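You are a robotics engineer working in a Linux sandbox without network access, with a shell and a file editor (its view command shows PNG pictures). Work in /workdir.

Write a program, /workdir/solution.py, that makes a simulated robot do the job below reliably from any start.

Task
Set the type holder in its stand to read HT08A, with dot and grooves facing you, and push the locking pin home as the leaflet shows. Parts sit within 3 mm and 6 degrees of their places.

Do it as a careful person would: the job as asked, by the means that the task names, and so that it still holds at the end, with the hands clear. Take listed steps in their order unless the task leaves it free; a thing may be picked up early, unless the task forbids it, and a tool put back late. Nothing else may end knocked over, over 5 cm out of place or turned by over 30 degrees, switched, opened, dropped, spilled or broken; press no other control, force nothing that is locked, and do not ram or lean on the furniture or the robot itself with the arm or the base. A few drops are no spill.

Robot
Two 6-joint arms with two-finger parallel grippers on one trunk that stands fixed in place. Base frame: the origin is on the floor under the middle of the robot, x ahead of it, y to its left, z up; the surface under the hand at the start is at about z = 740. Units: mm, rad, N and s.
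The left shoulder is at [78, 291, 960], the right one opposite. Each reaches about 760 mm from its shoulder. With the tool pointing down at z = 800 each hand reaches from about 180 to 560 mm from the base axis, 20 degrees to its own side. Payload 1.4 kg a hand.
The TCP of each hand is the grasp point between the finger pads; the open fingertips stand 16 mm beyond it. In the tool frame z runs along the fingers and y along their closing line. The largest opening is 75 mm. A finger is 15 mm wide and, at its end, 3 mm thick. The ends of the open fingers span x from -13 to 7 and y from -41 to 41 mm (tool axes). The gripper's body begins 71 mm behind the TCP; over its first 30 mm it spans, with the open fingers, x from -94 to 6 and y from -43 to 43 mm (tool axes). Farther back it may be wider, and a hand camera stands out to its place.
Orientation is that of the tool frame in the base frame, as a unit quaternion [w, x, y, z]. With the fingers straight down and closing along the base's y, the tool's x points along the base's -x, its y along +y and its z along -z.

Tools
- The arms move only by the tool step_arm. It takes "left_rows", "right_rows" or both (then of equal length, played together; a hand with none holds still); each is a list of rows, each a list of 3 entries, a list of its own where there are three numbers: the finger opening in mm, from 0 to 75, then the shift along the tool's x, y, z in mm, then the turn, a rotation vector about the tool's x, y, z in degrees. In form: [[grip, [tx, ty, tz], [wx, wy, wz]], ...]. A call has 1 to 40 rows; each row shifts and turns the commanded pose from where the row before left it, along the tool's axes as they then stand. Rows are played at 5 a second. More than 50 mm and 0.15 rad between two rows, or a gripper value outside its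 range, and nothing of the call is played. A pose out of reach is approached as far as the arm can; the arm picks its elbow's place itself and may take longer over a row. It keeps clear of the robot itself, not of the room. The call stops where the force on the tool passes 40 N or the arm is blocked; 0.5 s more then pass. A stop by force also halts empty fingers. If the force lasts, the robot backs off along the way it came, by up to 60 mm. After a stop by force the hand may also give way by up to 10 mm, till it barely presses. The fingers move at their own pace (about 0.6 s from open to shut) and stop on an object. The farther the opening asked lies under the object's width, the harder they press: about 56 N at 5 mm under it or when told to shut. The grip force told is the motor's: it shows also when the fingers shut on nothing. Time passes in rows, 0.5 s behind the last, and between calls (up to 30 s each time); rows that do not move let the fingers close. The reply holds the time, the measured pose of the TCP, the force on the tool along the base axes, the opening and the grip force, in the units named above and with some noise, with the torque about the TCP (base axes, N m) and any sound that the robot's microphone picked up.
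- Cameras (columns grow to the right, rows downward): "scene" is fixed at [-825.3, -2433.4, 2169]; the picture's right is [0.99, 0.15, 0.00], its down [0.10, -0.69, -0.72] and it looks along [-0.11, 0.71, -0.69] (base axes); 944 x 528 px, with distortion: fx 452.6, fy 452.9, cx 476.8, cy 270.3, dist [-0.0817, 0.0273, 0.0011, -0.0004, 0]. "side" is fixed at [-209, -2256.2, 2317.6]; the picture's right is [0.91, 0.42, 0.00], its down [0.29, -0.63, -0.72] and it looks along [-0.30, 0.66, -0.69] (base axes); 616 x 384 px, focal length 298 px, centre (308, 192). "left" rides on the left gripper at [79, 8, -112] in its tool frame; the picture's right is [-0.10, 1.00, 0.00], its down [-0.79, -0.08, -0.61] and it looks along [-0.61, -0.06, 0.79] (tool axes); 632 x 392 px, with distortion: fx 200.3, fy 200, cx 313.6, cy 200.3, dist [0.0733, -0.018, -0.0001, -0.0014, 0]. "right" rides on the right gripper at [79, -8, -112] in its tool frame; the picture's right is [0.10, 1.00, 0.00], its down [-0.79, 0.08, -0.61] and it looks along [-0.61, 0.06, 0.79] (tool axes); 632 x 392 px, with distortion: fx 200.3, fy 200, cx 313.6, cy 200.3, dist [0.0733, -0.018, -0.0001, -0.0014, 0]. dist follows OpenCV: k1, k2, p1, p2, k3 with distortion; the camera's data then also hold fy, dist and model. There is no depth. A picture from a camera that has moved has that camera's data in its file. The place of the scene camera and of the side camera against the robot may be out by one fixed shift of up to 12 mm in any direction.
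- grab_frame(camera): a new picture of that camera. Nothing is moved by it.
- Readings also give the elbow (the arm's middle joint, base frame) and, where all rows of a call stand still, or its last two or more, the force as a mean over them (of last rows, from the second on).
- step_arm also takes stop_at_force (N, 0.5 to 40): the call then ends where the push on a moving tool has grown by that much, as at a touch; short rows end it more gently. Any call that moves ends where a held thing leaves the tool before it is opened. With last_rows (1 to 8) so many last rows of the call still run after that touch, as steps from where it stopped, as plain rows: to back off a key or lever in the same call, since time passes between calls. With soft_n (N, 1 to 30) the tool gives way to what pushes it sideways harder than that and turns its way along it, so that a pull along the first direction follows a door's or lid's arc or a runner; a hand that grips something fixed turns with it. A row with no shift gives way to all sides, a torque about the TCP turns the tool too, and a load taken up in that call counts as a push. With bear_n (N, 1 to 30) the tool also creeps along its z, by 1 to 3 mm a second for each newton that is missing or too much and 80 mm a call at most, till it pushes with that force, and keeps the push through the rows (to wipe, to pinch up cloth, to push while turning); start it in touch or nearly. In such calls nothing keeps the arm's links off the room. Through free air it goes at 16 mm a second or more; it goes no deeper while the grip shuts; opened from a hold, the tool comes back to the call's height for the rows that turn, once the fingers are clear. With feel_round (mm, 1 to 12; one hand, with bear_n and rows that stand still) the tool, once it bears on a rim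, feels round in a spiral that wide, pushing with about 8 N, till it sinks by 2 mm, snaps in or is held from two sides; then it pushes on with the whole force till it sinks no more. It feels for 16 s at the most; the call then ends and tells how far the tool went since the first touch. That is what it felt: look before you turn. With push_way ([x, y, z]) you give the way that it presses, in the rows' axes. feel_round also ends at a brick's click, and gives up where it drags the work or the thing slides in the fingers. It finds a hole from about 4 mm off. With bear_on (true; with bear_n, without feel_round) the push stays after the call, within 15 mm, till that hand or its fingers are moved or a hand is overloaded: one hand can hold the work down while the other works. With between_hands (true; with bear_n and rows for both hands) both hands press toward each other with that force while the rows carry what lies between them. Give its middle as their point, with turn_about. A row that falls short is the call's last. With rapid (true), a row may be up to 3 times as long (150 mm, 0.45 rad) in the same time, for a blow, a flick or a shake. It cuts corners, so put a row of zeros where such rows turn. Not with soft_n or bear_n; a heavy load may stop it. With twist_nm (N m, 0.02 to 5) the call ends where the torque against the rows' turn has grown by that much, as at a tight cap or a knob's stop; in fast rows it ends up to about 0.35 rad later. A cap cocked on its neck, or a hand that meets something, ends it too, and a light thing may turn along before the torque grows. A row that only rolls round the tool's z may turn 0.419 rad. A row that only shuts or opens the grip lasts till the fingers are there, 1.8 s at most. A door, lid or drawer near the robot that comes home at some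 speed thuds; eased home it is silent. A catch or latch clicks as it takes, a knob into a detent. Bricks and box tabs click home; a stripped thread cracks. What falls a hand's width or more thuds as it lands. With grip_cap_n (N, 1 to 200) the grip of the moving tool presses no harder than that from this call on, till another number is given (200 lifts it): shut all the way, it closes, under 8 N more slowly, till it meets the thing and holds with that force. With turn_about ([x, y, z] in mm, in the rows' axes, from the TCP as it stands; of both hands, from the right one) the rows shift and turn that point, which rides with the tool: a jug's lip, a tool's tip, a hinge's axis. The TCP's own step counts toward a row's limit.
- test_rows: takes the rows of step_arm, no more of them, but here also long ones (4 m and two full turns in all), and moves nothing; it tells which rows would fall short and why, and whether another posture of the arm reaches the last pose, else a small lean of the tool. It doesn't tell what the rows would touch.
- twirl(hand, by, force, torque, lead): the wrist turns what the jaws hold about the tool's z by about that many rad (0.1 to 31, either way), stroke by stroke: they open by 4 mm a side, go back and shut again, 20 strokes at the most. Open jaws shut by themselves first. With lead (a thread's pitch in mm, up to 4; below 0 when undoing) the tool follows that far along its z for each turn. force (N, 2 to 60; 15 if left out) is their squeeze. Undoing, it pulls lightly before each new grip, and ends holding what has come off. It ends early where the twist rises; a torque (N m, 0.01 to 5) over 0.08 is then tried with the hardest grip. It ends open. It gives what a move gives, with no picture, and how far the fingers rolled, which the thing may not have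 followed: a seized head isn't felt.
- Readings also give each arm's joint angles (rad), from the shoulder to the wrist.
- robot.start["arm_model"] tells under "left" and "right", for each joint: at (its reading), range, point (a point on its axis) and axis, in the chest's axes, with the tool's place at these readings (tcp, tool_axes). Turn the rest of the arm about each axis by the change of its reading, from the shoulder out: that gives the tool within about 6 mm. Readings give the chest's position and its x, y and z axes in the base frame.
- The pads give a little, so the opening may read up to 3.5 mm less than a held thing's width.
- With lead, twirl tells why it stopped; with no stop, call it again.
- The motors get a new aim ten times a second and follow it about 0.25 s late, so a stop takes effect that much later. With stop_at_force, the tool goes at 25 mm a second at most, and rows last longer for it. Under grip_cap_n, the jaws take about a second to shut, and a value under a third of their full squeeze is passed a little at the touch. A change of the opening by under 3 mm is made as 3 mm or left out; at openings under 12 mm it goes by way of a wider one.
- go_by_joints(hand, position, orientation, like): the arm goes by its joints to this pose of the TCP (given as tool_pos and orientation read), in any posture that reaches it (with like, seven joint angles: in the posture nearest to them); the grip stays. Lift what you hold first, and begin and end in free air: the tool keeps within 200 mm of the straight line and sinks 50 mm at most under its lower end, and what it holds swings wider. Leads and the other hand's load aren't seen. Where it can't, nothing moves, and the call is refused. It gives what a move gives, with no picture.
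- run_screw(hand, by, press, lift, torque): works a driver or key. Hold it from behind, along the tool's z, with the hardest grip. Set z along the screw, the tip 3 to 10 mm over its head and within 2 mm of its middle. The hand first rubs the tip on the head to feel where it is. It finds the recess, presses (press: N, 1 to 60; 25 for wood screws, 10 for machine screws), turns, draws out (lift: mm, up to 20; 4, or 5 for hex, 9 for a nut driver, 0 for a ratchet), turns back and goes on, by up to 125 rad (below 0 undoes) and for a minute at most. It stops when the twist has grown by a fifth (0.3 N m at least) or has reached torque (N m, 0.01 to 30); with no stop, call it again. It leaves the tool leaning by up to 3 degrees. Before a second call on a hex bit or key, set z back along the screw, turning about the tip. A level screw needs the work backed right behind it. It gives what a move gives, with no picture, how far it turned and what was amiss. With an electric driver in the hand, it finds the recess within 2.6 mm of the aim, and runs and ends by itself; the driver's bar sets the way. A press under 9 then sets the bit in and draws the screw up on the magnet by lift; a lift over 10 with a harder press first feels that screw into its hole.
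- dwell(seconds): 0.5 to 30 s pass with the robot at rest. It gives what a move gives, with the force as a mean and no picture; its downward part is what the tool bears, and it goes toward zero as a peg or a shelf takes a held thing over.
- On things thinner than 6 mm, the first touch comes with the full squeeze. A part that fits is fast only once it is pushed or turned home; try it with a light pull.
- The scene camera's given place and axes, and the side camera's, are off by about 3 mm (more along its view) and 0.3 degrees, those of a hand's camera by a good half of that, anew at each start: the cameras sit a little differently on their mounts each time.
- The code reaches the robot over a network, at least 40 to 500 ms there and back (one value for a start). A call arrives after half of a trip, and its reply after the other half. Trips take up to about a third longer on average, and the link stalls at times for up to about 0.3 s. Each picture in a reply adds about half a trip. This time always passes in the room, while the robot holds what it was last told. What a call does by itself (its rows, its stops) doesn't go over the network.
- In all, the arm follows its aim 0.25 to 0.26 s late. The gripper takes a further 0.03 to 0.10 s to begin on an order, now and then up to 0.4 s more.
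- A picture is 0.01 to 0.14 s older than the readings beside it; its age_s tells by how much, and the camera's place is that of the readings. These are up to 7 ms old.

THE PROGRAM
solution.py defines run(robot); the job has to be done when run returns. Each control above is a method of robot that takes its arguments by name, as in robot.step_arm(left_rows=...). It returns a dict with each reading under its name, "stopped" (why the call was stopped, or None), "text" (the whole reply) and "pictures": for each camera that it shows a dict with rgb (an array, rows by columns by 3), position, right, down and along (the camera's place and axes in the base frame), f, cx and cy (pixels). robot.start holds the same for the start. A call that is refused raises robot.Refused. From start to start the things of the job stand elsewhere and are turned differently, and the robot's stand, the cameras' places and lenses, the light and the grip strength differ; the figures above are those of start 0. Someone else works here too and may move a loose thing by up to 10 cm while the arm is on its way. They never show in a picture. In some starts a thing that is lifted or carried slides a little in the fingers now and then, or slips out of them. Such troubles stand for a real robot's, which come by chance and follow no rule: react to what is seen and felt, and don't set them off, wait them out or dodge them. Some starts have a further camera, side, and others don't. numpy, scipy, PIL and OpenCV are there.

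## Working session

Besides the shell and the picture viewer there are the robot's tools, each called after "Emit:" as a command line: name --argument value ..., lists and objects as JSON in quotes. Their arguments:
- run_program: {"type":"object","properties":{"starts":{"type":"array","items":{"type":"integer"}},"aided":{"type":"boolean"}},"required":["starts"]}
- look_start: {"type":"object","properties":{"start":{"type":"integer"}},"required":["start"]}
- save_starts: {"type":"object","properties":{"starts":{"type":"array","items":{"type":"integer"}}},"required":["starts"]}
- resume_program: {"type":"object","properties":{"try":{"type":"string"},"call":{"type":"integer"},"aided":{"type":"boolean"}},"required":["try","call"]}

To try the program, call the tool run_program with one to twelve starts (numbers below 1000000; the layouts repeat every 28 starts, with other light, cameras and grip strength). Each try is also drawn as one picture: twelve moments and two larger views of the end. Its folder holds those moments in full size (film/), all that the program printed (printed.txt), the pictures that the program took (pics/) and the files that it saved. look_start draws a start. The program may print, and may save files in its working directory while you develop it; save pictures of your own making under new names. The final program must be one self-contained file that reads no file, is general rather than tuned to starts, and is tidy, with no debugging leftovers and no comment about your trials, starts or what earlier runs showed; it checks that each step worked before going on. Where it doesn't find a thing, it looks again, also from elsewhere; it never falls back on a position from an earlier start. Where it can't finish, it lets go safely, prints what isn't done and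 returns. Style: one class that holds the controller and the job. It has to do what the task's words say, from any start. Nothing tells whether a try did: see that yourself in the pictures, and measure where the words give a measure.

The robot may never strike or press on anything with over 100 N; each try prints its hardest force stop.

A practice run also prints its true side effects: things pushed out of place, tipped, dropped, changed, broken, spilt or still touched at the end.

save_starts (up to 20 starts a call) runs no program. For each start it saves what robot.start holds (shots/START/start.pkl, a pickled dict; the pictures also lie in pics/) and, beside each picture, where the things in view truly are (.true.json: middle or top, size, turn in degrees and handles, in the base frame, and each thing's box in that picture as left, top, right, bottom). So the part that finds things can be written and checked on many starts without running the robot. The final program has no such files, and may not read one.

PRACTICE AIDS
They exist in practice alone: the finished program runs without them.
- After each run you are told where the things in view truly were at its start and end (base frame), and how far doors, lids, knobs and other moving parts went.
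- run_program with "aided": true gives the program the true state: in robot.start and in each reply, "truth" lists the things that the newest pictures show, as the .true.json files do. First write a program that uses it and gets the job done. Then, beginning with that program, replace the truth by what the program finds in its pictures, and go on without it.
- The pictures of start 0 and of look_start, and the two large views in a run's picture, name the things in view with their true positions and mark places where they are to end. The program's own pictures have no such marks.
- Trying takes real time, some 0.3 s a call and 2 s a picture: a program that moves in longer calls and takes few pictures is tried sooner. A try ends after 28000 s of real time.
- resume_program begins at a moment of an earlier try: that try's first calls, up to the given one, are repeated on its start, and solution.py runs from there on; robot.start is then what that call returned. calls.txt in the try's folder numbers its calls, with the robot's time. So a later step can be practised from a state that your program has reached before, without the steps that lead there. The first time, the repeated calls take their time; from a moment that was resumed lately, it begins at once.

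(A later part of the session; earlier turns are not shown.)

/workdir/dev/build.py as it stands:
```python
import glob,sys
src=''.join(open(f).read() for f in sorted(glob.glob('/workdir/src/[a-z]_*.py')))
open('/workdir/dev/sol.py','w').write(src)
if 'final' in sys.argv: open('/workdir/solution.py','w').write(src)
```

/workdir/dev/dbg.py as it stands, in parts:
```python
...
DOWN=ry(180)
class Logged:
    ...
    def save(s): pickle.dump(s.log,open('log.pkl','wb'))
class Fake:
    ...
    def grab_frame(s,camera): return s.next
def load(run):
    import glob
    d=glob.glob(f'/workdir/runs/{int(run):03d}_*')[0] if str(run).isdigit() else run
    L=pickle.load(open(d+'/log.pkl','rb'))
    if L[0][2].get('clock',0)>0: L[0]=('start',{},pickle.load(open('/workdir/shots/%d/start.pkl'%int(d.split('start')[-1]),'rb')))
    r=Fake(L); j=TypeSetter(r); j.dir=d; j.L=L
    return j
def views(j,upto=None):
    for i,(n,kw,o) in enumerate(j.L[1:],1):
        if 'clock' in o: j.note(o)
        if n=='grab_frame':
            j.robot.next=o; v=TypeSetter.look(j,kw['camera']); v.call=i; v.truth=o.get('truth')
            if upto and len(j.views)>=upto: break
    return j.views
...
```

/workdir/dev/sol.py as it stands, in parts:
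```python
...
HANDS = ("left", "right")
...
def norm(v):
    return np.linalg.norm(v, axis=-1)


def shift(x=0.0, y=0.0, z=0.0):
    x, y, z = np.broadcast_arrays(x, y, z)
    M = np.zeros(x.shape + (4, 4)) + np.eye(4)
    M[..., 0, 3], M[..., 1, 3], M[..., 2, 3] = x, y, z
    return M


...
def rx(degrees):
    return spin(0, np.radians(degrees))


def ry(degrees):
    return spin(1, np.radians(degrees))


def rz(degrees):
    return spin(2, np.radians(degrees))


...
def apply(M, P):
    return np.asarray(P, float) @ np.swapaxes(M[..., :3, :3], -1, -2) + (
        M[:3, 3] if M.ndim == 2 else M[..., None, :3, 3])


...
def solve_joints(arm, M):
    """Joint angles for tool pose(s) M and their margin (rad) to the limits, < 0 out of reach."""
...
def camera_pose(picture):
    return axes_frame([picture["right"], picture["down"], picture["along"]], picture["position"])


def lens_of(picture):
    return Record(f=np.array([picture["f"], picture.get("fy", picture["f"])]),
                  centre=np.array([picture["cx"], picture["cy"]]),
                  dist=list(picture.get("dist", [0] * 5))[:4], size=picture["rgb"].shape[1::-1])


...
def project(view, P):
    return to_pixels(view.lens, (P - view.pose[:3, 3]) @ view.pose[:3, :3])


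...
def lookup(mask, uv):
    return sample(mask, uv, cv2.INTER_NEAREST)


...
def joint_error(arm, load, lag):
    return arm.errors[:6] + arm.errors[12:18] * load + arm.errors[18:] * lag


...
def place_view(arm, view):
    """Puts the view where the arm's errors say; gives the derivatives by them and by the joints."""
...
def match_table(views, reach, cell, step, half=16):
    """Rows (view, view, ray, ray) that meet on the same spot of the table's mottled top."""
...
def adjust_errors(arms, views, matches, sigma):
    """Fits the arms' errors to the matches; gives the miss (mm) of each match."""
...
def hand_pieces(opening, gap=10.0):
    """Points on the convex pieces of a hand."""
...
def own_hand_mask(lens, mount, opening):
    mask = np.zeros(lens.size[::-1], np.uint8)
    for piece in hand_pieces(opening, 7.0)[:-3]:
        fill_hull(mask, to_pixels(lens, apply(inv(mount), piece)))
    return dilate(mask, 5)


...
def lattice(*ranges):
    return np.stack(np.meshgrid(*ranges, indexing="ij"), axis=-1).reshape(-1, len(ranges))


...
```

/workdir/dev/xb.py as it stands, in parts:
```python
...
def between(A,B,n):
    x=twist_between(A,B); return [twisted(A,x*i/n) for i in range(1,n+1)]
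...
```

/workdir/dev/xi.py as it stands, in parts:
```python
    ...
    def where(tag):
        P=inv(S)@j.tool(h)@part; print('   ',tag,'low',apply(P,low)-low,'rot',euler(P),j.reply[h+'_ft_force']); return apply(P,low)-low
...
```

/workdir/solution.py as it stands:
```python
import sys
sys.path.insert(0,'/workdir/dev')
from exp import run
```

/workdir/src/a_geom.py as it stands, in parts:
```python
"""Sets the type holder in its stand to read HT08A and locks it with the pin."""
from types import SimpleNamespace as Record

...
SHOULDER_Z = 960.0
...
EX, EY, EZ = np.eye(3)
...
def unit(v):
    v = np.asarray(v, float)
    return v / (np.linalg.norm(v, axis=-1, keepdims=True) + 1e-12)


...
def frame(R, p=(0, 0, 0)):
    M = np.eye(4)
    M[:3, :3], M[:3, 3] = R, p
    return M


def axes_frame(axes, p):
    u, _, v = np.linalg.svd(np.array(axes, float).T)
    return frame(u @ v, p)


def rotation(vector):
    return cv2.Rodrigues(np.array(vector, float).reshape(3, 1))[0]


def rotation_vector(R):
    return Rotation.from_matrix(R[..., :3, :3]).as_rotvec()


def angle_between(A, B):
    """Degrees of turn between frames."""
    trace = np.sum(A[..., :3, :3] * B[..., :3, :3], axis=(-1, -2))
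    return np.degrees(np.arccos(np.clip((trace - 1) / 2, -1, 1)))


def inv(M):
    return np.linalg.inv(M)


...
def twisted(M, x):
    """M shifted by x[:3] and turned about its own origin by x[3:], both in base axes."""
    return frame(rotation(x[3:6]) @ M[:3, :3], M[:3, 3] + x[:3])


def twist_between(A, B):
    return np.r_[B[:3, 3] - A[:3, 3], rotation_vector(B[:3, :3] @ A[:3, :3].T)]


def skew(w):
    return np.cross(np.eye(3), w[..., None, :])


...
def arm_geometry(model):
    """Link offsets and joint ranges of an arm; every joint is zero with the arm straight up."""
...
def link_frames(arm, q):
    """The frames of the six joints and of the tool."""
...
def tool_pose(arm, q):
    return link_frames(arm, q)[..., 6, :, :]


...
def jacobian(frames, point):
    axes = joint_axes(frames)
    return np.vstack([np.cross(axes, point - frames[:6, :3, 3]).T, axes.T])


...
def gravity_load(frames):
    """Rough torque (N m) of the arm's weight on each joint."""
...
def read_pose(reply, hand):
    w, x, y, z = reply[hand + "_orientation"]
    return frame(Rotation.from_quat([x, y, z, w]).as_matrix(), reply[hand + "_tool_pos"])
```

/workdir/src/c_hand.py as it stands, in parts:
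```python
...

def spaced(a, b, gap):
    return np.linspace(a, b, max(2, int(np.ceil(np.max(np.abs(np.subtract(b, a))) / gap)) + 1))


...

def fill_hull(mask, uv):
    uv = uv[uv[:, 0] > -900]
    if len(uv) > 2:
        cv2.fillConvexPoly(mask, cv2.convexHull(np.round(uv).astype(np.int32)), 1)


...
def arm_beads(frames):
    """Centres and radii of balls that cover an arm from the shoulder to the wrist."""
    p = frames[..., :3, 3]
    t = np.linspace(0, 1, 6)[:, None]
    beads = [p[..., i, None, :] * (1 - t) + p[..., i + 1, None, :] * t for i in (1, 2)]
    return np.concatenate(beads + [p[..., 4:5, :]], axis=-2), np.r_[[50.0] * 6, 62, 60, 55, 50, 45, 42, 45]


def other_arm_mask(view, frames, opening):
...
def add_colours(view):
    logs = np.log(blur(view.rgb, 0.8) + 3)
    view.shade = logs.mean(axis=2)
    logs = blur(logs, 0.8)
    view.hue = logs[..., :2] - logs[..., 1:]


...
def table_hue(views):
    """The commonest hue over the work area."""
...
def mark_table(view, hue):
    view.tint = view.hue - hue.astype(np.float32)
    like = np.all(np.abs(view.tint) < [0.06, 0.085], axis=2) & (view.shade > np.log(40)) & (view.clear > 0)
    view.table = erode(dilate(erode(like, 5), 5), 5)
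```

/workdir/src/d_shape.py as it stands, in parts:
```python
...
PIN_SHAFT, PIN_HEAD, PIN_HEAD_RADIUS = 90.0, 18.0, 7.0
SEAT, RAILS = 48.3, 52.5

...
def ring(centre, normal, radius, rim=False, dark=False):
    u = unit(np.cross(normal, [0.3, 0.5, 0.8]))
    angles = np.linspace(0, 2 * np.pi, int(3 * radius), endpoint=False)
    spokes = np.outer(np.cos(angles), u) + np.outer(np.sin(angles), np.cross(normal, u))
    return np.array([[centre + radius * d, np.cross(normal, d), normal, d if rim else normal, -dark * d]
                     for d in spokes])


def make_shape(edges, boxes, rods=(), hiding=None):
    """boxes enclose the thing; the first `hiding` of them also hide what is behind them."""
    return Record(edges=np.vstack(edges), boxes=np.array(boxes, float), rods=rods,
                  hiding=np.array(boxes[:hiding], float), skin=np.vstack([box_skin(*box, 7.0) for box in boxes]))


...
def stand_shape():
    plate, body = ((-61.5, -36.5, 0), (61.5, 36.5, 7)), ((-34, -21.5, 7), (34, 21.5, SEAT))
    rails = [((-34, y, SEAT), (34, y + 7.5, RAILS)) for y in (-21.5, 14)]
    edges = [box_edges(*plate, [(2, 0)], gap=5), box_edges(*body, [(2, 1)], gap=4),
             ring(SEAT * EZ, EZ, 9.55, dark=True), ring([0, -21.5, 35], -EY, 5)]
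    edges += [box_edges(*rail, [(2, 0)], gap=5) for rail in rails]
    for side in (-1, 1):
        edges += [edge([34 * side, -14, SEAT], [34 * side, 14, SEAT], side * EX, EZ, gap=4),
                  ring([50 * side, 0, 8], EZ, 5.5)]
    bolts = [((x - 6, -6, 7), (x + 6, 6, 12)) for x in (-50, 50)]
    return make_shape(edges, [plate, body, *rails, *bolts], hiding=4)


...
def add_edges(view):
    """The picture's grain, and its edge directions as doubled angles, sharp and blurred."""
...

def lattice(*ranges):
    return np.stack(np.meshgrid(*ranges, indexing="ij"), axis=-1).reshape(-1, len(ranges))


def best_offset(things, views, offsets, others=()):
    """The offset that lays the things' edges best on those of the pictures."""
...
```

```bash
cd /workdir/dev; cat > tmp2.py <<'E'
from dbg import *
j=load(16); V=views(j)
for t in V[2].truth: print(t)
import json
for s in (1,5,8,18,7,4,14,20):
    T={t['name']:t for c in ('left','right','scene') for t in json.load(open(f'/workdir/shots/{s}/pics/000_{c}.true.json'))['things']}
    print(s,[(n,t['centre'],t['yaw'],t['tilt'],t['foot_top_z']) for n,t in T.items() if (n.endswith('type') or n=='type holder') and t['foot_top_z'][0] not in (746,) and (t['foot_top_z'][0]!=740 or t['tilt'])])
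print(set(n for s in range(28) for c in ('left','right','scene') for n in [t['name'] for t in json.load(open(f'/workdir/shots/{s}/pics/000_{c}.true.json'))['things']]))
E
python3 tmp2.py
```

```text
{'name': 'type holder', 'centre': [470.0, 100.0, 784.0], 'size': [94.0, 27.0, 67.0], 'yaw': -90.0, 'tilt': 0, 'foot_top_z': [750.0, 817.0]}
{'name': 'figure eight type', 'centre': [392.0, 35.0, 761.0], 'size': [14.0, 14.0, 43.0], 'yaw': 123.0, 'tilt': 0, 'foot_top_z': [740.0, 783.0]}
{'name': 'letter a type', 'centre': [576.0, 87.0, 761.0], 'size': [14.0, 14.0, 43.0], 'yaw': 143.0, 'tilt': 0, 'foot_top_z': [740.0, 783.0]}
{'name': 'figure zero type', 'centre': [470.0, 103.0, 861.0], 'size': [14.0, 14.0, 43.0], 'yaw': -91.0, 'tilt': 1, 'foot_top_z': [839.0, 883.0]}
{'name': 'letter t type', 'centre': [549.0, 4.0, 761.0], 'size': [14.0, 14.0, 43.0], 'yaw': -138.0, 'tilt': 0, 'foot_top_z': [740.0, 783.0]}
{'name': 'locking pin', 'centre': [281.0, -115.0, 745.0], 'size': [108.0, 14.0, 14.0], 'yaw': -4.0, 'tilt': 15, 'foot_top_z': [733.0, 756.0]}
{'name': 'letter m type', 'centre': [363.0, 173.0, 767.0], 'size': [14.0, 14.0, 43.0], 'yaw': -90.0, 'tilt': 0, 'foot_top_z': [746.0, 789.0]}
{'name': 'holder block', 'centre': [500.0, 250.0, 759.0], 'size': [68.0, 68.0, 38.0], 'yaw': -90.0, 'tilt': 0, 'foot_top_z': [740.0, 778.0]}
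{'name': 'small collet', 'centre': [315.0, -280.0, 760.0], 'size': [32.0, 32.0, 40.0], 'yaw': -90.0, 'tilt': 0, 'foot_top_z': [740.0, 780.0]}
{'name': 'medium collet', 'centre': [315.0, -215.0, 760.0], 'size': [32.0, 32.0, 40.0], 'yaw': -90.0, 'tilt': 0, 'foot_top_z': [740.0, 780.0]}
{'name': 'letter x type', 'centre': [317.0, 127.0, 767.0], 'size': [14.0, 14.0, 43.0], 'yaw': -90.0, 'tilt': 0, 'foot_top_z': [746.0, 789.0]}
{'name': 'type block', 'centre': [340.0, 150.0, 748.0], 'size': [176.0, 84.0, 16.0], 'yaw': -90.0, 'tilt': 0, 'foot_top_z': [740.0, 756.0]}
{'name': 'chuck body', 'centre': [405.0, -218.0, 779.0], 'size': [42.0, 42.0, 66.0], 'yaw': -90.0, 'tilt': 0, 'foot_top_z': [746.0, 812.0]}
{'name': 'large collet', 'centre': [315.0, -345.0, 760.0], 'size': [32.0, 32.0, 40.0], 'yaw': -90.0, 'tilt': 0, 'foot_top_z': [740.0, 780.0]}
{'name': 'letter v type', 'centre': [317.0, 219.0, 767.0], 'size': [14.0, 14.0, 43.0], 'yaw': -90.0, 'tilt': 0, 'foot_top_z': [746.0, 789.0]}
{'name': 'pin rest', 'centre': [350.0, -45.0, 752.0], 'size': [80.0, 40.0, 24.0], 'yaw': -90.0, 'tilt': 0, 'foot_top_z': [740.0, 764.0]}
1 [('type holder', [499.0, -6.0, 781.0], -123.0, 0, [748.0, 815.0])]
5 [('type holder', [496.0, 148.0, 781.0], 147.0, 0, [748.0, 815.0])]
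8 [('figure eight type', [583.0, 167.0, 747.0], -179.0, 90, [740.0, 754.0]), ('letter t type', [511.0, 162.0, 769.0], -125.0, 0, [748.0, 791.0])]
18 [('figure eight type', [495.0, 104.0, 769.0], 41.0, 0, [748.0, 791.0])]
7 [('type holder', [494.0, 80.0, 758.0], 48.0, 73, [728.0, 787.0]), ('letter h type', [510.0, 181.0, 747.0], 88.0, 90, [740.0, 754.0])]
4 [('type holder', [495.0, 139.0, 769.0], -1.0, 45, [735.0, 802.0])]
14 [('letter a type', [399.0, 73.0, 758.0], 57.0, 63, [739.0, 777.0]), ('figure zero type', [467.0, -35.0, 747.0], 81.0, 90, [740.0, 754.0])]
20 [('type holder', [402.0, 147.0, 761.0], -91.0, 66, [734.0, 788.0]), ('figure zero type', [504.0, 67.0, 769.0], 16.0, 0, [748.0, 791.0]), ('letter m type', [337.0, 174.0, 763.0], -91.0, 90, [756.0, 770.0])]
{'figure eight type', 'letter m type', 'chuck body', 'letter x type', 'medium collet', 'holder block', 'figure zero type', 'locking pin', 'letter a type', 'letter t type', 'pin rest', 'small collet', 'letter h type', 'type block', 'knurled nut', 'chuck block', 'letter v type', 'large collet', 'type holder'}
```

```bash
cd /workdir/dev; cat > survey_opt.py <<'E'
from dbg import *
j=load(10); rng=np.random.default_rng(int(sys.argv[1]))
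def pose(r): return shift(*np.moveaxis(r[...,:3],-1,0))@rz(r[...,3])@ry(-r[...,4])@rx(r[...,5])@DOWN
HP=np.vstack(hand_pieces(75,20))
G=np.c_[lattice(np.arange(190,641,30),np.arange(-220,421,32))]; G=np.c_[G,0*G[:,0]+760]
C={}
for h,(y0,y1) in (('left',(0,350)),('right',(-250,60))):
    arm=j.arms[h]; n=9000
    r=np.c_[rng.uniform(230,540,n),rng.uniform(y0,y1,n),rng.uniform(880,960,n),rng.uniform(-150,150,n),rng.uniform(-30,35,n),rng.uniform(-35,35,n)]
    r=np.round(r/[10,10,10,10,5,5])*[10,10,10,10,5,5]
    M=pose(r); q,m=solve_joints(arm,M); P=apply(M,HP)
    ok=(m>.2)&(P[...,1].max(1)<425)&(P[...,0].max(1)<590)&(P[...,2].min(1)>860)&~np.any((P[...,0]<190)&(P[...,2]<940),1)&(M[:,2,2]<-.8)
    r,M,q=r[ok],M[ok],q[ok]; clear=1-own_hand_mask(arm.lens,arm.mount,75)
    F=[]
    for Mi in M:
        v=Record(lens=arm.lens,pose=Mi@arm.mount); d=v.pose[:3,3]-G; dist=norm(d); w=lookup(clear,project(v,G))*np.clip((430-dist)/150,0,1)
        az=np.arctan2(d[:,1],d[:,0]); el=np.arcsin(d[:,2]/dist)
        F.append(np.stack([w*np.clip(np.cos(az-a),0,1)**2*np.clip(np.cos(el)*1.8,0,1) for a in (0,np.pi/2,np.pi,-np.pi/2)]+[w*np.clip((np.degrees(el)-55)/20,0,1),w*.25]))
    C[h]=(r,q,np.array(F)); print(h,len(r))
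N={'left':11,'right':9}
sel={h:list(rng.choice(len(C[h][0]),N[h])) for h in HANDS}
def cov(F): return np.mean(np.log(.25+np.minimum(F,1.2)),axis=(-1,-2))
for it in range(8):
  for h in HANDS:
    r,q,F=C[h]
    for k in range(N[h]):
        rest=[i for n,i in enumerate(sel[h]) if n!=k]; o=HANDS[h=='left']
        base=F[rest].sum(0)+C[o][2][sel[o]].sum(0)
        Q=np.concatenate([np.tile(q[rest],(len(q),1,1)),q[:,None]],1); Q=Q-Q.mean(1,keepdims=True)
        s=cov(base+F)+.02*np.linalg.slogdet(np.swapaxes(Q,1,2)@Q+np.eye(6)*.003)[1]
        sel[h][k]=int(s.argmax())
tot=sum(C[h][2][sel[h]].sum(0) for h in HANDS); print(cov(tot)); print((tot[5]*4).reshape(16,-1).round().astype(int))
import itertools
for h in HANDS:
    r,q,F=C[h]; s=sel[h]; home=solve_joints(j.arms[h],shift(280,340 if h=='left' else -340,950)@DOWN)[0]
    def L(o): Q=np.vstack([home,q[o],home]); return (np.abs(np.diff(Q,axis=0))*[2,2,2,1,1,1]).max(1).sum()
    for _ in range(4000):
        a,b=sorted(rng.choice(len(s)+1,2,replace=False)); t=s[:a]+s[a:b][::-1]+s[b:]
        if L(t)<L(s): s=t
    print(h,L(s),[tuple(int(x) for x in r[i]) for i in s])
E
python3 survey_opt.py 0
```

```text
left 2502
right 2469
0.0586982035152194
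[[3 5 5 5 6 5 4 5 5 5 5 5 5 4 4 3 4 4 2 2 1]
 [5 5 5 5 5 6 4 5 5 5 5 6 6 5 4 4 5 4 4 4 1]
 [5 5 5 6 5 5 6 4 4 5 5 6 6 7 6 5 5 5 4 4 4]
 [5 5 5 6 6 5 6 5 5 6 5 6 7 6 8 6 5 5 4 4 4]
 [5 6 6 7 7 5 5 6 6 5 6 7 7 7 7 7 5 4 4 4 3]
 [4 5 6 7 6 5 5 6 5 5 6 6 7 8 6 7 5 5 5 5 3]
 [4 6 6 7 6 6 6 7 5 4 5 6 6 6 5 4 5 5 5 5 4]
 [4 5 5 6 6 6 6 6 5 4 6 6 5 6 7 5 5 5 5 4 4]
 [5 5 6 6 6 5 5 6 7 4 5 6 5 7 5 5 5 5 5 3 3]
 [4 4 4 5 6 4 5 5 7 6 6 6 6 6 5 5 5 5 3 4 3]
 [3 4 4 4 5 5 5 6 6 6 6 6 6 5 5 4 4 4 4 3 3]
 [3 4 4 4 4 5 6 6 6 5 5 5 6 4 5 5 3 4 4 3 3]
 [2 3 4 4 4 5 5 5 5 5 5 4 5 4 5 4 4 4 3 3 3]
 [2 2 4 4 4 4 5 5 5 4 4 4 3 2 3 4 4 3 3 3 2]
 [1 2 2 3 3 3 3 4 4 3 3 4 2 2 2 3 2 2 2 2 2]
 [1 1 2 2 3 3 3 3 4 4 4 2 2 2 1 2 2 2 2 2 2]]
left 16.692345445575445 [(480, 150, 880, -110, 30, 0), (510, 50, 920, -140, -10, 5), (340, 240, 890, -110, -30, -15), (520, 320, 900, -80, -15, 30), (410, 320, 900, -90, 0, 20), (240, 330, 900, -20, 25, 5), (240, 350, 940, -30, 10, 35), (230, 30, 900, 10, 10, -35), (260, 180, 910, 90, -25, 25), (250, 20, 940, 0, 10, 10), (530, 310, 880, 110, 5, -5)]
right 14.059723800713552 [(530, -210, 910, 100, 25, -10), (500, 40, 890, 130, 0, -15), (540, -20, 890, 130, -25, -20), (240, -10, 900, 120, 25, 10), (360, -120, 900, 70, -20, -30), (420, -160, 900, 120, 10, -30), (240, -250, 940, 40, 35, -10), (260, -230, 880, -70, -30, 5), (450, 40, 910, -60, -15, 30)]
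```

```bash
cd /workdir; python3 - <<'E'
s=open('src/d_shape.py').read()
s=s.replace("SEAT, RAILS = 48.3, 52.5","PLATE, SEAT, RAILS = 8.0, 50.0, 54.0")
s=s.replace("(61.5, 36.5, 7)), ((-34, -21.5, 7)","(61.5, 36.5, PLATE)), ((-34, -21.5, PLATE)")
s=s.replace("ring([0, -21.5, 35], -EY, 5)","ring([0, -21.5, 36.3], -EY, 5)").replace("ring([50 * side, 0, 8], EZ, 5.5)","ring([50 * side, 0, PLATE + 1], EZ, 5.5)").replace("((x - 6, -6, 7), (x + 6, 6, 12))","((x - 6, -6, PLATE), (x + 6, 6, PLATE + 5))")
open('src/d_shape.py','w').write(s)
s=open('src/a_geom.py').read()
s=s.replace('''def skew(w):''','''def between(A, B, count):
    """So many frames evenly on the way from A to B, the last being B."""
    return [twisted(A, twist_between(A, B) * i / count) for i in range(1, count + 1)]


def leaning(x, y, z, yaw=0, forward=0, sideways=0):
    """Tool pose(s) with the fingers down, leaning forward and sideways, then turned."""
    return shift(x, y, z) @ rz(yaw) @ ry(-np.asarray(forward)) @ rx(sideways) @ ry(180)


def lattice(*ranges):
    return np.stack(np.meshgrid(*ranges, indexing="ij"), axis=-1).reshape(-1, len(ranges))


def skew(w):''')
open('src/a_geom.py','w').write(s)
s=open('src/d_shape.py').read()
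s=s.replace('''def lattice(*ranges):
    return np.stack(np.meshgrid(*ranges, indexing="ij"), axis=-1).reshape(-1, len(ranges))


''','')
open('src/d_shape.py','w').write(s)
s=open('src/c_hand.py').read()
s=s.replace('''def fill_hull(''','''@lru_cache(maxsize=None)
def hand_points(opening):
    """Points on a hand and the room to allow round each."""
    P = np.unique(np.vstack(hand_pieces(opening, 9.0)[:4] + hand_pieces(opening, 9.0)[6:10]
                            + hand_pieces(opening, 14.0)[4:6] + hand_pieces(opening, 14.0)[10:]), axis=0)
    return P, np.interp(P[:, 2], (-70, -10, 5), (7, 2, 0))


def box_distance(P, boxes):
    """How far points lie outside the nearest of some boxes."""
    d = np.abs(P[..., None, :] - boxes.mean(axis=1)) - (boxes[:, 1] - boxes[:, 0]) / 2
    return (norm(np.maximum(d, 0)) + np.minimum(d.max(axis=-1), 0)).min(axis=-1)


def fill_hull(''')
s=s.replace('''

def spaced(''','''HAND_OUTLINE = np.array([((-96, -62, -205), (7, 62, -32)), ((-56, -54, -32), (7, 54, 15)),
                         ((7, -30, -146), (101, 30, -101))], float)
TRUNK = np.array([((-110, -490, 830), (150, 490, 902)), ((-110, -40, 900), (-20, 40, 1500)),
                  ((20, 250, 900), (130, 350, 1020)), ((20, -350, 900), (130, -250, 1020))], float)


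def spaced(''',1)
open('src/c_hand.py','w').write(s)
s=open('src/a_geom.py').read()
s=s.replace("from types import","from functools import lru_cache\nfrom types import")
open('src/a_geom.py','w').write(s)
E
cat > src/m_ctrl.py <<'E'


# ---------------------------------------------------------------- the robot and its job

STIFFNESS = np.array([300, 380, 340, 23, 27, 20.0])  # N m / rad
FRICTION = np.radians([0.06, 0.28, 0.14, 0.38, 0.40, 0.42])
PARKED = {"left": leaning(270, 370, 950, 0, 15), "right": leaning(270, -370, 950, 0, 15)}
SURVEY = {"left": [(480, 150, 880, -110, 30, 0), (510, 50, 920, -140, -10, 5), (340, 240, 890, -110, -30, -15),
                   (520, 320, 900, -80, -15, 30), (410, 320, 900, -90, 0, 20), (240, 330, 900, -20, 25, 5),
                   (240, 350, 940, -30, 10, 35), (230, 30, 900, 10, 10, -35), (250, 20, 940, 0, 10, 10),
                   (260, 180, 910, 90, -25, 25), (530, 310, 880, 110, 5, -5)],
          "right": [(260, -230, 880, -70, -30, 5), (450, 40, 910, -60, -15, 30), (240, -250, 940, 40, 35, -10),
                    (360, -120, 900, 70, -20, -30), (240, -10, 900, 120, 25, 10), (420, -160, 900, 120, 10, -30),
                    (540, -20, 890, 130, -25, -20), (500, 40, 890, 130, 0, -15), (530, -210, 910, 100, 25, -10)]}


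class Trouble(Exception):
    """A step that did not work."""


def other_hand(hand):
    return HANDS[hand == "left"]


class TypeSetter:
    """Drives both arms and does the job."""

    def __init__(self, robot):
        self.robot = robot
        self.reply = robot.start
        self.views, self.things, self.room = [], [], None
        self.arms = {hand: arm_geometry(robot.start["arm_model"][hand]) for hand in HANDS}
        for hand, arm in self.arms.items():
            picture = robot.start["pictures"][hand]
            tool = robot.start["arm_model"][hand]
            arm.aim = axes_frame(tool["tool_axes"], np.array(tool["tcp"]) + SHOULDER_Z * EZ)
            arm.mount = inv(arm.aim) @ camera_pose(picture)
            arm.lens = lens_of(picture)
            arm.q = arm.goal = solve_joints(arm, arm.aim)[0]
            arm.errors, arm.lag, arm.slack, arm.trim = np.zeros(24), np.zeros(6), np.zeros(6), np.zeros(6)
            arm.grip, arm.hue, arm.held, arm.masks = 75.0, None, None, {}

    # ------------------------------------------------------------ readings

    def note(self, reply):
        self.reply = reply
        for hand, arm in self.arms.items():
            q = solve_joints(arm, read_pose(reply, hand))[0]
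            moved = np.abs(q - arm.q) > 0.003
            arm.lag = np.where(moved, np.sign(q - arm.q), arm.lag)
            arm.q = q
            if arm.held:
                arm.held.pose = self.tool(hand) @ arm.held.grip
        return reply

    def frames(self, hand):
        """Where the links and the tool truly are."""
        arm = self.arms[hand]
        return link_frames(arm, arm.q + joint_error(arm, gravity_load(link_frames(arm, arm.q)), arm.lag))

    def tool(self, hand):
        return self.frames(hand)[6]

    def motor_angles(self, hand, pose):
        """The joint readings at which the tool truly has this pose."""
        arm = self.arms[hand]
        q = solve_joints(arm, pose)[0]
        return q - joint_error(arm, gravity_load(link_frames(arm, q)), arm.lag)

    def opening(self, hand):
        return self.reply[hand + "_width"]

    def look(self, hand):
        arm, other = self.arms[hand], other_hand(hand)
        picture = self.robot.grab_frame(camera=hand)["pictures"][hand]
        q = solve_joints(arm, camera_pose(picture) @ inv(arm.mount))[0]
        view = Record(hand=hand, rgb=picture["rgb"], lens=arm.lens, q=q, lag=arm.lag, scatter=np.zeros(6),
                      load=gravity_load(link_frames(arm, q)), opening=self.opening(hand))
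        place_view(arm, view)
        width = round(view.opening)
        if width not in arm.masks:
            arm.masks[width] = own_hand_mask(arm.lens, arm.mount, width)
        view.clear = 1 - (arm.masks[width] | other_arm_mask(view, self.frames(other), self.opening(other)))
        add_colours(view)
        add_edges(view)
        if arm.hue is not None:
            mark_table(view, arm.hue)
        self.views.append(view)
        return view

    # ------------------------------------------------------------ room to move

    def distance(self, P, ignore=()):
        """How far points are from the table, the trunk and all that stands on the table."""
        if self.room is None:
            d = P[..., 2] - TALLEST
        else:
            d = room_distance(self.room, P)
        near = P[..., 0] < 230
        d[near] = np.minimum(d[near], box_distance(P[near], TRUNK))
        for thing in self.things:
            if not any(thing is other for other in (*ignore, *(arm.held for arm in self.arms.values()))):
                near = norm(P - thing.pose[:3, 3]) < thing.shape.radius + 40
                d[near] = np.minimum(d[near], box_distance(apply(inv(thing.pose), P[near]), thing.shape.boxes))
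        return d

    def clearance(self, hand, poses, opening=None, load=None, ignore=(), alone=False):
        """The room that an arm has at each tool pose; load holds points that ride in the tool."""
        arm, poses = self.arms[hand], np.asarray(poses)
        points, room = hand_points(round(self.opening(hand) if opening is None else opening))
        if load is not None:
            points, room = np.vstack([points, load]), np.r_[room, np.zeros(len(load))]
        q, margin = solve_joints(arm, poses)
        beads, radii = arm_beads(link_frames(arm, q))
        P, room = np.concatenate([apply(poses, points), beads[:, 5:]], axis=1), np.r_[room, radii[5:]]
        d = self.distance(P, ignore) - room
        if not alone:
            frames = self.frames(other_hand(hand))
            centres, sizes = arm_beads(frames)
            some = np.r_[0:len(points):5, len(points):len(room)]
            gap = np.minimum(box_distance(apply(inv(frames[6]), P[:, some]), HAND_OUTLINE),
                             (norm(P[:, some, None] - centres) - sizes).min(axis=2) - 20)
            d[:, some] = np.minimum(d[:, some], gap - room[some] - 10)
        return np.where(margin > 0.04, d.min(axis=1), -99)

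    def load(self, hand):
        held = self.arms[hand].held
        return None if held is None else apply(held.grip, held.shape.skin)

    def joint_line(self, hand, A, B, stride=32.0):
        """Tool poses from A to B with all joints moving evenly."""
        arm = self.arms[hand]
        a, b = solve_joints(arm, np.array([A, B]))[0]
        poses = tool_pose(arm, np.linspace(a, b, 21))
        pace = max(norm(np.diff(poses[:, :3, 3], axis=0)).max() / stride,
                   angle_between(poses[1:], poses[:-1]).max() / (stride * 0.19))
        return list(tool_pose(arm, np.linspace(a, b, int(20 * pace) + 2)[1:]))

    def route(self, hand, goal):
        """Stops on a free way to the goal, or None."""
        start, load = self.tool(hand), self.load(hand)
        ends = np.array([start, goal])
        least = np.minimum(self.clearance(hand, ends, load=load) - 1.5, 15)
        tried = {}

        def free(A, B):
            key = A.tobytes() + B.tobytes()
            if key not in tried:
                poses = np.array(self.joint_line(hand, A, B, 14.0))
                gone = norm(poses[:, None, :3, 3] - ends[:, :3, 3])
                need = np.minimum((least + 0.15 * gone).min(axis=1), 15)
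                tried[key] = np.all(self.clearance(hand, poses, load=load) >= need)
            return tried[key]

        def above(M):
            inward = unit((self.arms[hand].links[0] - M[:3, 3]) * [1, 1, 0])
            poses = [shift(*(up * EZ + back * inward)) @ M for up in (0, 35, 70, 110, 160)
                     for back in (0, 45, -45)[:3 if up else 1]]
            return [pose for pose in poses if solve_joints(self.arms[hand], pose)[1] > 0.05]

        side = 1 if hand == "left" else -1
        hubs = [[]] + [[leaning(x, side * y, 960, -20 * side, 15)] for x, y in ((380, 220), (330, 330), (400, 80))]
        ways = [[start, A, *hub, B, goal] for hub in hubs for A in above(start) for B in above(goal)]
        ways.sort(key=lambda way: norm(np.diff(np.array(way)[:, :3, 3], axis=0)).sum() + 200 * len(way))
        for way in ways:
            if free(*way[:2]) and free(*way[-2:]) and all(free(A, B) for A, B in zip(way[1:-2], way[2:-1])):
                return way
        return None

    # ------------------------------------------------------------ motion

    def play(self, hand, aims):
        """Sends the arm's aim through these poses, one row each."""
        arm, rows = self.arms[hand], []
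        for aim in aims:
            count = int(max(norm(aim[:3, 3] - arm.aim[:3, 3]) / 45, angle_between(aim, arm.aim) / 8)) + 1
            for pose in between(arm.aim, aim, count):
                step = inv(arm.aim) @ pose
                move, turn = step[:3, 3].round(1), np.degrees(rotation_vector(step)).round(1)
                rows.append([float(arm.grip), move.tolist(), turn.tolist()])
                arm.aim = arm.aim @ frame(rotation(np.radians(turn)), move)
        for first in range(0, len(rows), 40):
            reply = self.note(self.robot.step_arm(**{hand + "_rows": rows[first:first + 40]}))
            if reply["stopped"]:
                break
        if reply["stopped"] or norm(read_pose(reply, hand)[:3, 3] - arm.aim[:3, 3]) > 45:
            arm.aim, arm.goal = read_pose(reply, hand), arm.q
            arm.slack, arm.trim = np.zeros(6), np.zeros(6)
            raise Trouble(f"the {hand} arm stopped short ({reply['stopped']})")

    def follow(self, hand, poses, force=np.zeros(3), at=np.zeros(3), hold=2):
        """Moves through poses, with leads for friction, the load and a force (one, or one per pose) at a tool point."""
        arm, aims = self.arms[hand], []
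        weight = arm.held.shape.weight if arm.held else 0.0
        for pose, push in zip(poses, np.broadcast_to(force, (len(poses), 3))):
            if solve_joints(arm, pose)[1] < 0:
                raise Trouble(f"a place is out of the {hand} arm's reach")
            q = self.motor_angles(hand, pose)
            arm.slack, arm.goal = np.clip(arm.slack + 2 * (q - arm.goal), -FRICTION, FRICTION), q
            frames = link_frames(arm, q)
            torque = (push @ jacobian(frames, apply(frames[6], at))[:3]
                      + weight * jacobian(frames, apply(frames[6], 15 * EZ))[2]) / 1000
            aims.append(tool_pose(arm, q + arm.slack + arm.trim + torque / STIFFNESS))
        self.play(hand, aims + aims[-1:] * hold)

    def straight(self, hand, pose, stride=12.0, **options):
        start = self.tool(hand)
        count = int(max(norm(pose[:3, 3] - start[:3, 3]), angle_between(start, pose) / 0.3) / stride) + 1
        self.follow(hand, between(start, pose, count), **options)

    def settle(self, hand, pose, within=0.9):
        arm = self.arms[hand]
        for _ in range(5):
            tool = self.tool(hand)
            if norm(tool[:3, 3] - pose[:3, 3]) < within and angle_between(tool, pose) < 0.6 * within:
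                break
            short = self.motor_angles(hand, pose) - arm.q
            arm.slack = np.clip(arm.slack + 1.5 * short, -FRICTION, FRICTION)
            arm.trim = arm.trim + 0.5 * short
            self.follow(hand, [pose], hold=1)

    def move(self, hand, goal):
        """Goes by a free way; the other arm makes room if it must."""
        way = self.route(hand, goal) if self.clearance(hand, [goal], load=self.load(hand))[0] > 0 else None
        if way is None and not self.parked(other_hand(hand)) and goal is not PARKED[hand]:
            self.park(other_hand(hand))
            way = self.route(hand, goal)
        if way is None:
            raise Trouble(f"no free way for the {hand} arm")
        self.follow(hand, [pose for A, B in zip(way, way[1:]) if A is way[0] or not np.allclose(A, B)
                           for pose in self.joint_line(hand, A, B)], hold=3)

    def parked(self, hand):
        return norm(self.tool(hand)[:3, 3] - PARKED[hand][:3, 3]) < 30

    def park(self, hand):
        if not self.parked(hand):
            self.move(hand, PARKED[hand])

    def set_grip(self, hand, opening):
        self.arms[hand].grip = opening
        self.play(hand, [self.arms[hand].aim])

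    # ------------------------------------------------------------ finding things

    def survey(self):
        """Pictures of the whole table from both hands."""
        views = []
        for hand in HANDS[::-1]:
            self.park(other_hand(hand))
            for place in SURVEY[hand]:
                self.move(hand, leaning(*place))
                views.append(self.look(hand))
        return views

    def calibrate(self, views):
        for hand, arm in self.arms.items():
            own = [view for view in views if view.hand == hand]
            arm.hue = table_hue(own)
            for view in own:
                mark_table(view, arm.hue)
        for reach, cell, sigma, step in ((16, 3, 5, 16), (8, 1.5, 1.5, 28), (4, 1.2, 0.7, 24)):
            miss = adjust_errors(self.arms, views, match_table(views, reach, cell, step), sigma)
        return miss
E
cat > src/e_room.py <<'E'


# ---------------------------------------------------------------- what stands on the table

TALLEST = 835.0
E
sed -i 's/hiding=np.array(boxes\[:hiding\], float), skin=/radius=norm(np.abs(boxes).max(axis=(0, 1))), hiding=np.array(boxes[:hiding], float), skin=/' src/d_shape.py
cat > dev/exp.py <<'E'
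from dbg import *
def run(robot):
    r=Logged(robot); j=TypeSetter(r); t0=time.time()
    try: j.survey()
    finally: r.save(); print(time.time()-t0, j.reply['clock'])
E
python3 dev/build.py; cd dev; python3 -c "
from dbg import *
print(len(hand_points(75)[0]))
j=load(10)
for h in HANDS: print(j.clearance(h,[PARKED[h]]),j.clearance(h,[leaning(*p) for p in SURVEY[h]],alone=True)); t=time.time(); w=j.route(h,PARKED[h]); print(time.time()-t,[x[:3,3] for x in w])
"
```

```text
667
[9.36] [ 28.51  65.59  29.08  31.08  37.05 -22.8  -27.91  28.81  82.31  44.21  25.99]Traceback (most recent call last):
  File "<string>", line 5, in <module>
    for h in HANDS: print(j.clearance(h,[PARKED[h]]),j.clearance(h,[leaning(*p) for p in SURVEY[h]],alone=True)); t=time.time(); w=j.route(h,PARKED[h]); print(time.time()-t,[x[:3,3] for x in w])
                                                                                                                                                                                               ^
TypeError: 'NoneType' object is not iterable
```

```bash
cd /workdir; sed -i 's/leaning(270, 370, 950, 0, 15), "right": leaning(270, -370, 950, 0, 15)/leaning(310, 370, 950), "right": leaning(310, -370, 950)/' src/m_ctrl.py; python3 dev/build.py; cd dev; sed -i 's/^    r,M,q=r\[ok\]/    ok[ok]=j.clearance(h,M[ok],alone=True)>24\n    r,M,q=r[ok]/; s/shift(280,340 if/shift(310,340 if/' survey_opt.py; python3 survey_opt.py 1
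```

```text
left 2369
right 2422
0.035930195130916054
[[3 4 4 4 4 4 4 2 3 2 2 3 3 4 5 5 4 4 4 2 1]
 [4 4 4 5 4 5 5 4 5 4 3 3 4 5 5 5 5 4 4 3 3]
 [4 4 5 5 5 5 5 4 6 4 4 5 5 6 6 5 5 5 5 4 3]
 [4 5 5 5 5 5 6 5 6 6 5 5 6 7 7 5 5 5 5 4 3]
 [4 4 6 6 6 7 7 6 6 7 6 5 8 8 8 5 4 5 5 4 3]
 [5 5 6 6 6 7 7 5 6 6 6 5 8 8 7 6 3 5 5 4 4]
 [5 6 5 6 6 6 6 5 4 6 6 6 8 7 7 7 4 4 5 4 4]
 [5 6 5 6 6 6 5 5 4 5 6 6 6 7 7 6 6 4 4 4 4]
 [5 5 5 6 5 5 5 6 5 5 5 6 6 5 5 4 6 5 4 3 4]
 [4 6 5 6 5 5 7 7 5 5 4 5 6 5 5 4 6 5 4 3 4]
 [3 5 6 5 4 7 7 7 4 5 6 5 5 5 5 5 5 5 4 3 4]
 [3 4 6 5 6 6 6 6 6 6 6 4 4 4 5 4 5 4 3 3 3]
 [3 5 6 5 5 5 6 6 5 5 4 4 5 4 3 4 4 3 3 3 3]
 [2 4 5 5 5 5 5 5 5 3 3 3 4 3 3 4 4 3 3 3 2]
 [1 3 4 4 4 4 4 4 4 3 3 2 2 2 2 4 3 3 2 2 2]
 [1 2 4 3 4 4 3 3 2 2 2 2 2 2 2 3 2 2 2 2 1]]
left 17.130759512197997 [(270, 260, 950, 80, 5, -35), (280, 220, 900, 110, -25, 15), (470, 340, 890, 80, 20, 10), (510, 30, 900, 70, -25, -25), (230, 70, 930, 0, 15, 20), (490, 40, 890, -130, 10, 5), (350, 100, 910, -130, -30, 20), (540, 180, 900, -120, -5, 30), (520, 290, 890, -100, -15, 10), (360, 320, 900, -80, -5, -15), (260, 290, 900, -10, 0, -30)]
right 15.444108704895942 [(240, -210, 960, 90, 30, -5), (540, -130, 920, 130, 0, -30), (430, -210, 890, 100, 35, 5), (520, 30, 900, 120, -20, -25), (280, -90, 900, 100, -25, -5), (420, 60, 900, -40, -25, 10), (440, -220, 890, -80, 25, -5), (230, -10, 950, -20, 20, 25), (350, -200, 900, -90, -30, 15)]
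```

```bash
cd /workdir; python3 - <<'E'
s=open('src/m_ctrl.py').read()
a=s.index("SURVEY = ");b=s.index("class Trouble")
s=s[:a]+'''SURVEY = {"left": [(260, 290, 900, -10, 0, -30), (360, 320, 900, -80, -5, -15), (520, 290, 890, -100, -15, 10),
                   (540, 180, 900, -120, -5, 30), (350, 100, 910, -130, -30, 20), (490, 40, 890, -130, 10, 5),
                   (230, 70, 930, 0, 15, 20), (510, 30, 900, 70, -25, -25), (470, 340, 890, 80, 20, 10),
                   (280, 220, 900, 110, -25, 15), (270, 260, 950, 80, 5, -35)],
          "right": [(350, -200, 900, -90, -30, 15), (230, -10, 950, -20, 20, 25), (440, -220, 890, -80, 25, -5),
                    (420, 60, 900, -40, -25, 10), (280, -90, 900, 100, -25, -5), (520, 30, 900, 120, -20, -25),
                    (430, -210, 890, 100, 35, 5), (540, -130, 920, 130, 0, -30), (240, -210, 960, 90, 30, -5)]}


'''+s[b:]
open('src/m_ctrl.py','w').write(s)
E
python3 dev/build.py; cd dev; python3 -c "
from dbg import *
j=load(10)
for h in HANDS: print(j.clearance(h,[PARKED[h]]),j.clearance(h,[leaning(*p) for p in SURVEY[h]],alone=True)); t=time.time(); w=j.route(h,PARKED[h]); print(time.time()-t,[x[:3,3] for x in w])
"
```

```text
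[77.86] [27.79 39.51 32.13 31.28 43.98 35.59 66.19 34.21 32.12 39.41 29.35]Traceback (most recent call last):
  File "<string>", line 4, in <module>
    for h in HANDS: print(j.clearance(h,[PARKED[h]]),j.clearance(h,[leaning(*p) for p in SURVEY[h]],alone=True)); t=time.time(); w=j.route(h,PARKED[h]); print(time.time()-t,[x[:3,3] for x in w])
                                                                                                                                                                                               ^
TypeError: 'NoneType' object is not iterable
```

Emit:
run_program --starts '[4,7]' --aided true

```text
start 4: the program ran to its end; ended at 105 s after 42 calls; force stops 0; side effects: none; picture: runs/017_start4/film.png
truly, at the start (base frame, mm): type holder middle [495.0, 139.0, 769.0], turned -1.0 degrees; figure eight type middle [408.0, 163.0, 761.0], turned -159.0 degrees; letter a type middle [367.0, 309.0, 761.0], turned 154.0 degrees; letter h type middle [402.0, 39.0, 761.0], turned 37.0 degrees; figure zero type middle [248.0, -54.0, 761.0], turned 136.0 degrees; letter t type middle [303.0, 220.0, 761.0], turned -42.0 degrees; locking pin middle [483.0, -65.0, 745.0], turned -171.0 degrees; letter v type middle [317.0, 169.0, 767.0], turned -90.0 degrees; pin rest middle [350.0, -95.0, 752.0], turned -90.0 degrees; letter m type middle [363.0, 123.0, 767.0], turned -90.0 degrees; letter x type middle [317.0, 77.0, 767.0], turned -90.0 degrees; type block middle [340.0, 100.0, 748.0], turned -90.0 degrees; medium collet middle [315.0, -265.0, 760.0], turned -90.0 degrees; chuck body middle [405.0, -268.0, 779.0], turned -90.0 degrees; holder block middle [500.0, 201.0, 759.0], turned -91.0 degrees; small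 collet middle [315.0, -330.0, 760.0], turned -90.0 degrees
truly, at the end (base frame, mm): type holder middle [495.0, 139.0, 769.0], turned -1.0 degrees; figure eight type middle [408.0, 163.0, 761.0], turned -159.0 degrees; letter a type middle [367.0, 309.0, 761.0], turned 154.0 degrees; letter h type middle [402.0, 39.0, 761.0], turned 37.0 degrees; figure zero type middle [248.0, -54.0, 761.0], turned 136.0 degrees; letter t type middle [303.0, 220.0, 761.0], turned -42.0 degrees; locking pin middle [483.0, -65.0, 745.0], turned -171.0 degrees; large collet middle [315.0, -395.0, 760.0], turned -90.0 degrees; small collet middle [315.0, -330.0, 760.0], turned -90.0 degrees; letter v type middle [317.0, 169.0, 767.0], turned -90.0 degrees; medium collet middle [315.0, -265.0, 760.0], turned -90.0 degrees; chuck body middle [405.0, -268.0, 779.0], turned -90.0 degrees; knurled nut middle [320.0, -475.0, 752.0], turned -90.0 degrees; letter m type middle [363.0, 123.0, 767.0], turned -90.0 degrees; chuck body middle [475.0, -268.0, 779.0], turned -90.0 degrees; letter x type middle [317.0, 77.0, 767.0], turned -90.0 degrees
35.945281744003296 104.1

start 7: the program ran to its end; ended at 95 s after 42 calls; force stops 0; side effects: none; picture: runs/017_start7/film.png
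truly, at the start (base frame, mm): type holder middle [494.0, 80.0, 758.0], turned 48.0 degrees; figure eight type middle [521.0, 254.0, 761.0], turned 82.0 degrees; letter a type middle [508.0, 294.0, 761.0], turned -108.0 degrees; letter h type middle [510.0, 181.0, 747.0], turned 88.0 degrees; figure zero type middle [346.0, 123.0, 761.0], turned 161.0 degrees; letter t type middle [366.0, 315.0, 761.0], turned 8.0 degrees; locking pin middle [372.0, 11.0, 745.0], turned -72.0 degrees; letter v type middle [416.0, 270.0, 767.0], turned -91.0 degrees; letter x type middle [415.0, 178.0, 767.0], turned -94.0 degrees; letter m type middle [462.0, 223.0, 767.0], turned -91.0 degrees; type block middle [438.0, 201.0, 748.0], turned -91.0 degrees; medium collet middle [415.0, -165.0, 760.0], turned -90.0 degrees; pin rest middle [450.0, 5.0, 752.0], turned -90.0 degrees; small collet middle [415.0, -230.0, 760.0], turned -90.0 degrees; chuck body middle [505.0, -168.0, 779.0], turned -90.0 degrees; large collet middle [415.0, -295.0, 760.0], turned -90.0 degrees
truly, at the end (base frame, mm): type holder middle [494.0, 80.0, 758.0], turned 48.0 degrees; figure eight type middle [521.0, 254.0, 761.0], turned 82.0 degrees; letter a type middle [508.0, 294.0, 761.0], turned -108.0 degrees; letter h type middle [510.0, 181.0, 747.0], turned 88.0 degrees; figure zero type middle [346.0, 123.0, 761.0], turned 161.0 degrees; letter t type middle [366.0, 315.0, 761.0], turned 8.0 degrees; locking pin middle [372.0, 11.0, 745.0], turned -72.0 degrees; knurled nut middle [420.0, -375.0, 752.0], turned -90.0 degrees; large collet middle [415.0, -295.0, 760.0], turned -90.0 degrees; letter v type middle [416.0, 270.0, 767.0], turned -91.0 degrees; letter x type middle [415.0, 178.0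, 767.0], turned -94.0 degrees; small collet middle [415.0, -230.0, 760.0], turned -90.0 degrees; letter m type middle [462.0, 223.0, 767.0], turned -91.0 degrees; type block middle [438.0, 201.0, 748.0], turned -91.0 degrees; medium collet middle [415.0, -165.0, 760.0], turned -90.0 degrees; chuck body middle [505.0, -168.0, 779.0], turned -90.0 degrees
33.971272706985474 94.7
```

```bash
cd /workdir/dev; cat > tmp2.py <<'E'
from dbg import *
for s in range(28):
    r=Record(start=pickle.load(open(f'/workdir/shots/{s}/start.pkl','rb'))); j=TypeSetter(r)
    w=j.route('left',PARKED['left']); c=j.clearance('left',[j.tool('left')]); 
    print(s,j.tool('left')[:3,3],j.tool('right')[:3,3],c,j.clearance('left',[j.tool('left')],alone=True),None if w is None else len(w))
    if w is None: print(j.clearance('left',j.joint_line('left',j.tool('left'),PARKED['left'],14)))
E
python3 tmp2.py
```

```text
0 [298.7 154.3 977.9] [ 318.2 -103.1  978.6] [102.93] [102.93] 4
1 [309.8 131.1 978.1] [ 309.8 -129.2  978.3] [118.51] [125.63] 4
2 [ 323.1  228.7 1006.8] [ 277.2 -434.5  976.8] [119.51] [119.51] 4
3 [ 293.5  162.7 1010.5] [ 265.3 -451.4 1016.1] [116.58] [116.58] 4
4 [283.9 177.9 999.7] [263.2 -76.4 978.1] [97.05] [97.05] 4
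5 [ 287.5  170.8 1030.8] [ 316.4 -108.1  978.8] [-99.] [-99.] None
[-99.   117.03 114.01 112.09 110.79 109.34 107.71 105.81 103.62 101.12  98.27  95.03  91.39  87.31  82.81  77.86]
6 [326.  223.6 978.1] [ 294.3 -401.2  977.7] [104.33] [104.33] 4
7 [312.4 243.8 978. ] [268.5 -55.7 978.2] [92.4] [92.4] 4
8 [ 307.4  250.9 1006.6] [ 289.4 -412.6  977.4] [108.32] [108.32] 4
9 [ 269.   289.4 1006. ] [273.6  -5.5 978.8] [87.12] [87.12] 4
10 [297.2 152.1 978. ] [ 267.   -65.6 1014.5] [76.23] [103.36] 4
11 [ 274.1  193.3 1028.3] [270.1 -47.  998.3] [-99.] [-99.] None
[108.1  105.67 103.95 102.49 101.05  99.6   98.15  96.5   94.74  92.74  90.46  87.85  84.9   81.58  77.86]
12 [ 257.3   94.7 1025.9] [ 303.3 -141.1  978.4] [-99.] [-99.] None
[-99.   115.29 126.49 128.04 121.93 116.63 112.25 108.9  106.66 105.6  105.48 105.09 104.42 103.27 101.7   99.75  97.33  94.42  91.02  87.13  82.75  77.86]
13 [ 297.1  156.4 1024.9] [271.7 -37.8 978.5] [-99.] [-99.] None
[ 64.31  76.31  88.54 100.97 113.57 113.18 111.84 110.24 108.31 105.95 103.28 100.18  96.63  92.63  88.17  83.24  77.86]
14 [318.5 282.8 977.9] [272.5 -17.3 978.7] [97.4] [97.4] 4
15 [304.8 140.2 978.1] [ 313.4 -116.5  978.7] [114.63] [115.51] 4
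16 [337.1 208.4 978.2] [ 308.6 -128.3  978.4] [128.11] [128.11] 4
17 [312.9 243.5 978. ] [ 291.1 -411.5  976.8] [93.02] [93.02] 4
18 [327.2 330.2 977.9] [272.6 -10.5 978.9] [104.69] [104.69] 4
19 [310.1 129.4 998.9] [ 315.3 -110.4  978.8] [97.7] [133.39] 4
20 [337.9 206.  978.3] [ 309.5 -126.1  978.3] [128.13] [128.13] 4
21 [326.8 326.  978. ] [ 305.  -376.1  975.3] [104.34] [104.34] 4
22 [325.4 224.6 978.4] [ 278.9 -429.9  998.5] [103.92] [103.92] 4
23 [324.3 227.9 978.2] [267.5 -63.8 978. ] [102.64] [102.64] 4
24 [ 259.9   90.9 1013.7] [ 298.5 -149.8 1010.8] [98.18] [137.19] 4
25 [ 325.7  296.4 1001.4] [269.3 -45.2 978.5] [117.06] [117.06] 4
26 [ 280.   185.1 1015.4] [268.2 -53.7 978.6] [96.92] [105.21] 4
27 [315.9 110.2 978.3] [ 304.8 -140.3 1021. ] [108.37] [127.89] 4
```

```bash
cd /workdir; python3 - <<'E'
s=open('src/m_ctrl.py').read()
s=s.replace("load=None, ignore=(), alone=False):","load=None, ignore=(), alone=False, leeway=0.04):").replace("np.where(margin > 0.04,","np.where(margin > leeway,")
s=s.replace("self.clearance(hand, ends, load=load)","self.clearance(hand, ends, load=load, leeway=-0.1)").replace("self.clearance(hand, poses, load=load) >=","self.clearance(hand, poses, load=load, leeway=-0.1) >=")
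s=s.replace("solve_joints(arm, pose)[1] < 0:","solve_joints(arm, pose)[1] < -0.05:")
open('src/m_ctrl.py','w').write(s)
E
python3 dev/build.py
```

```text
(no output)
```

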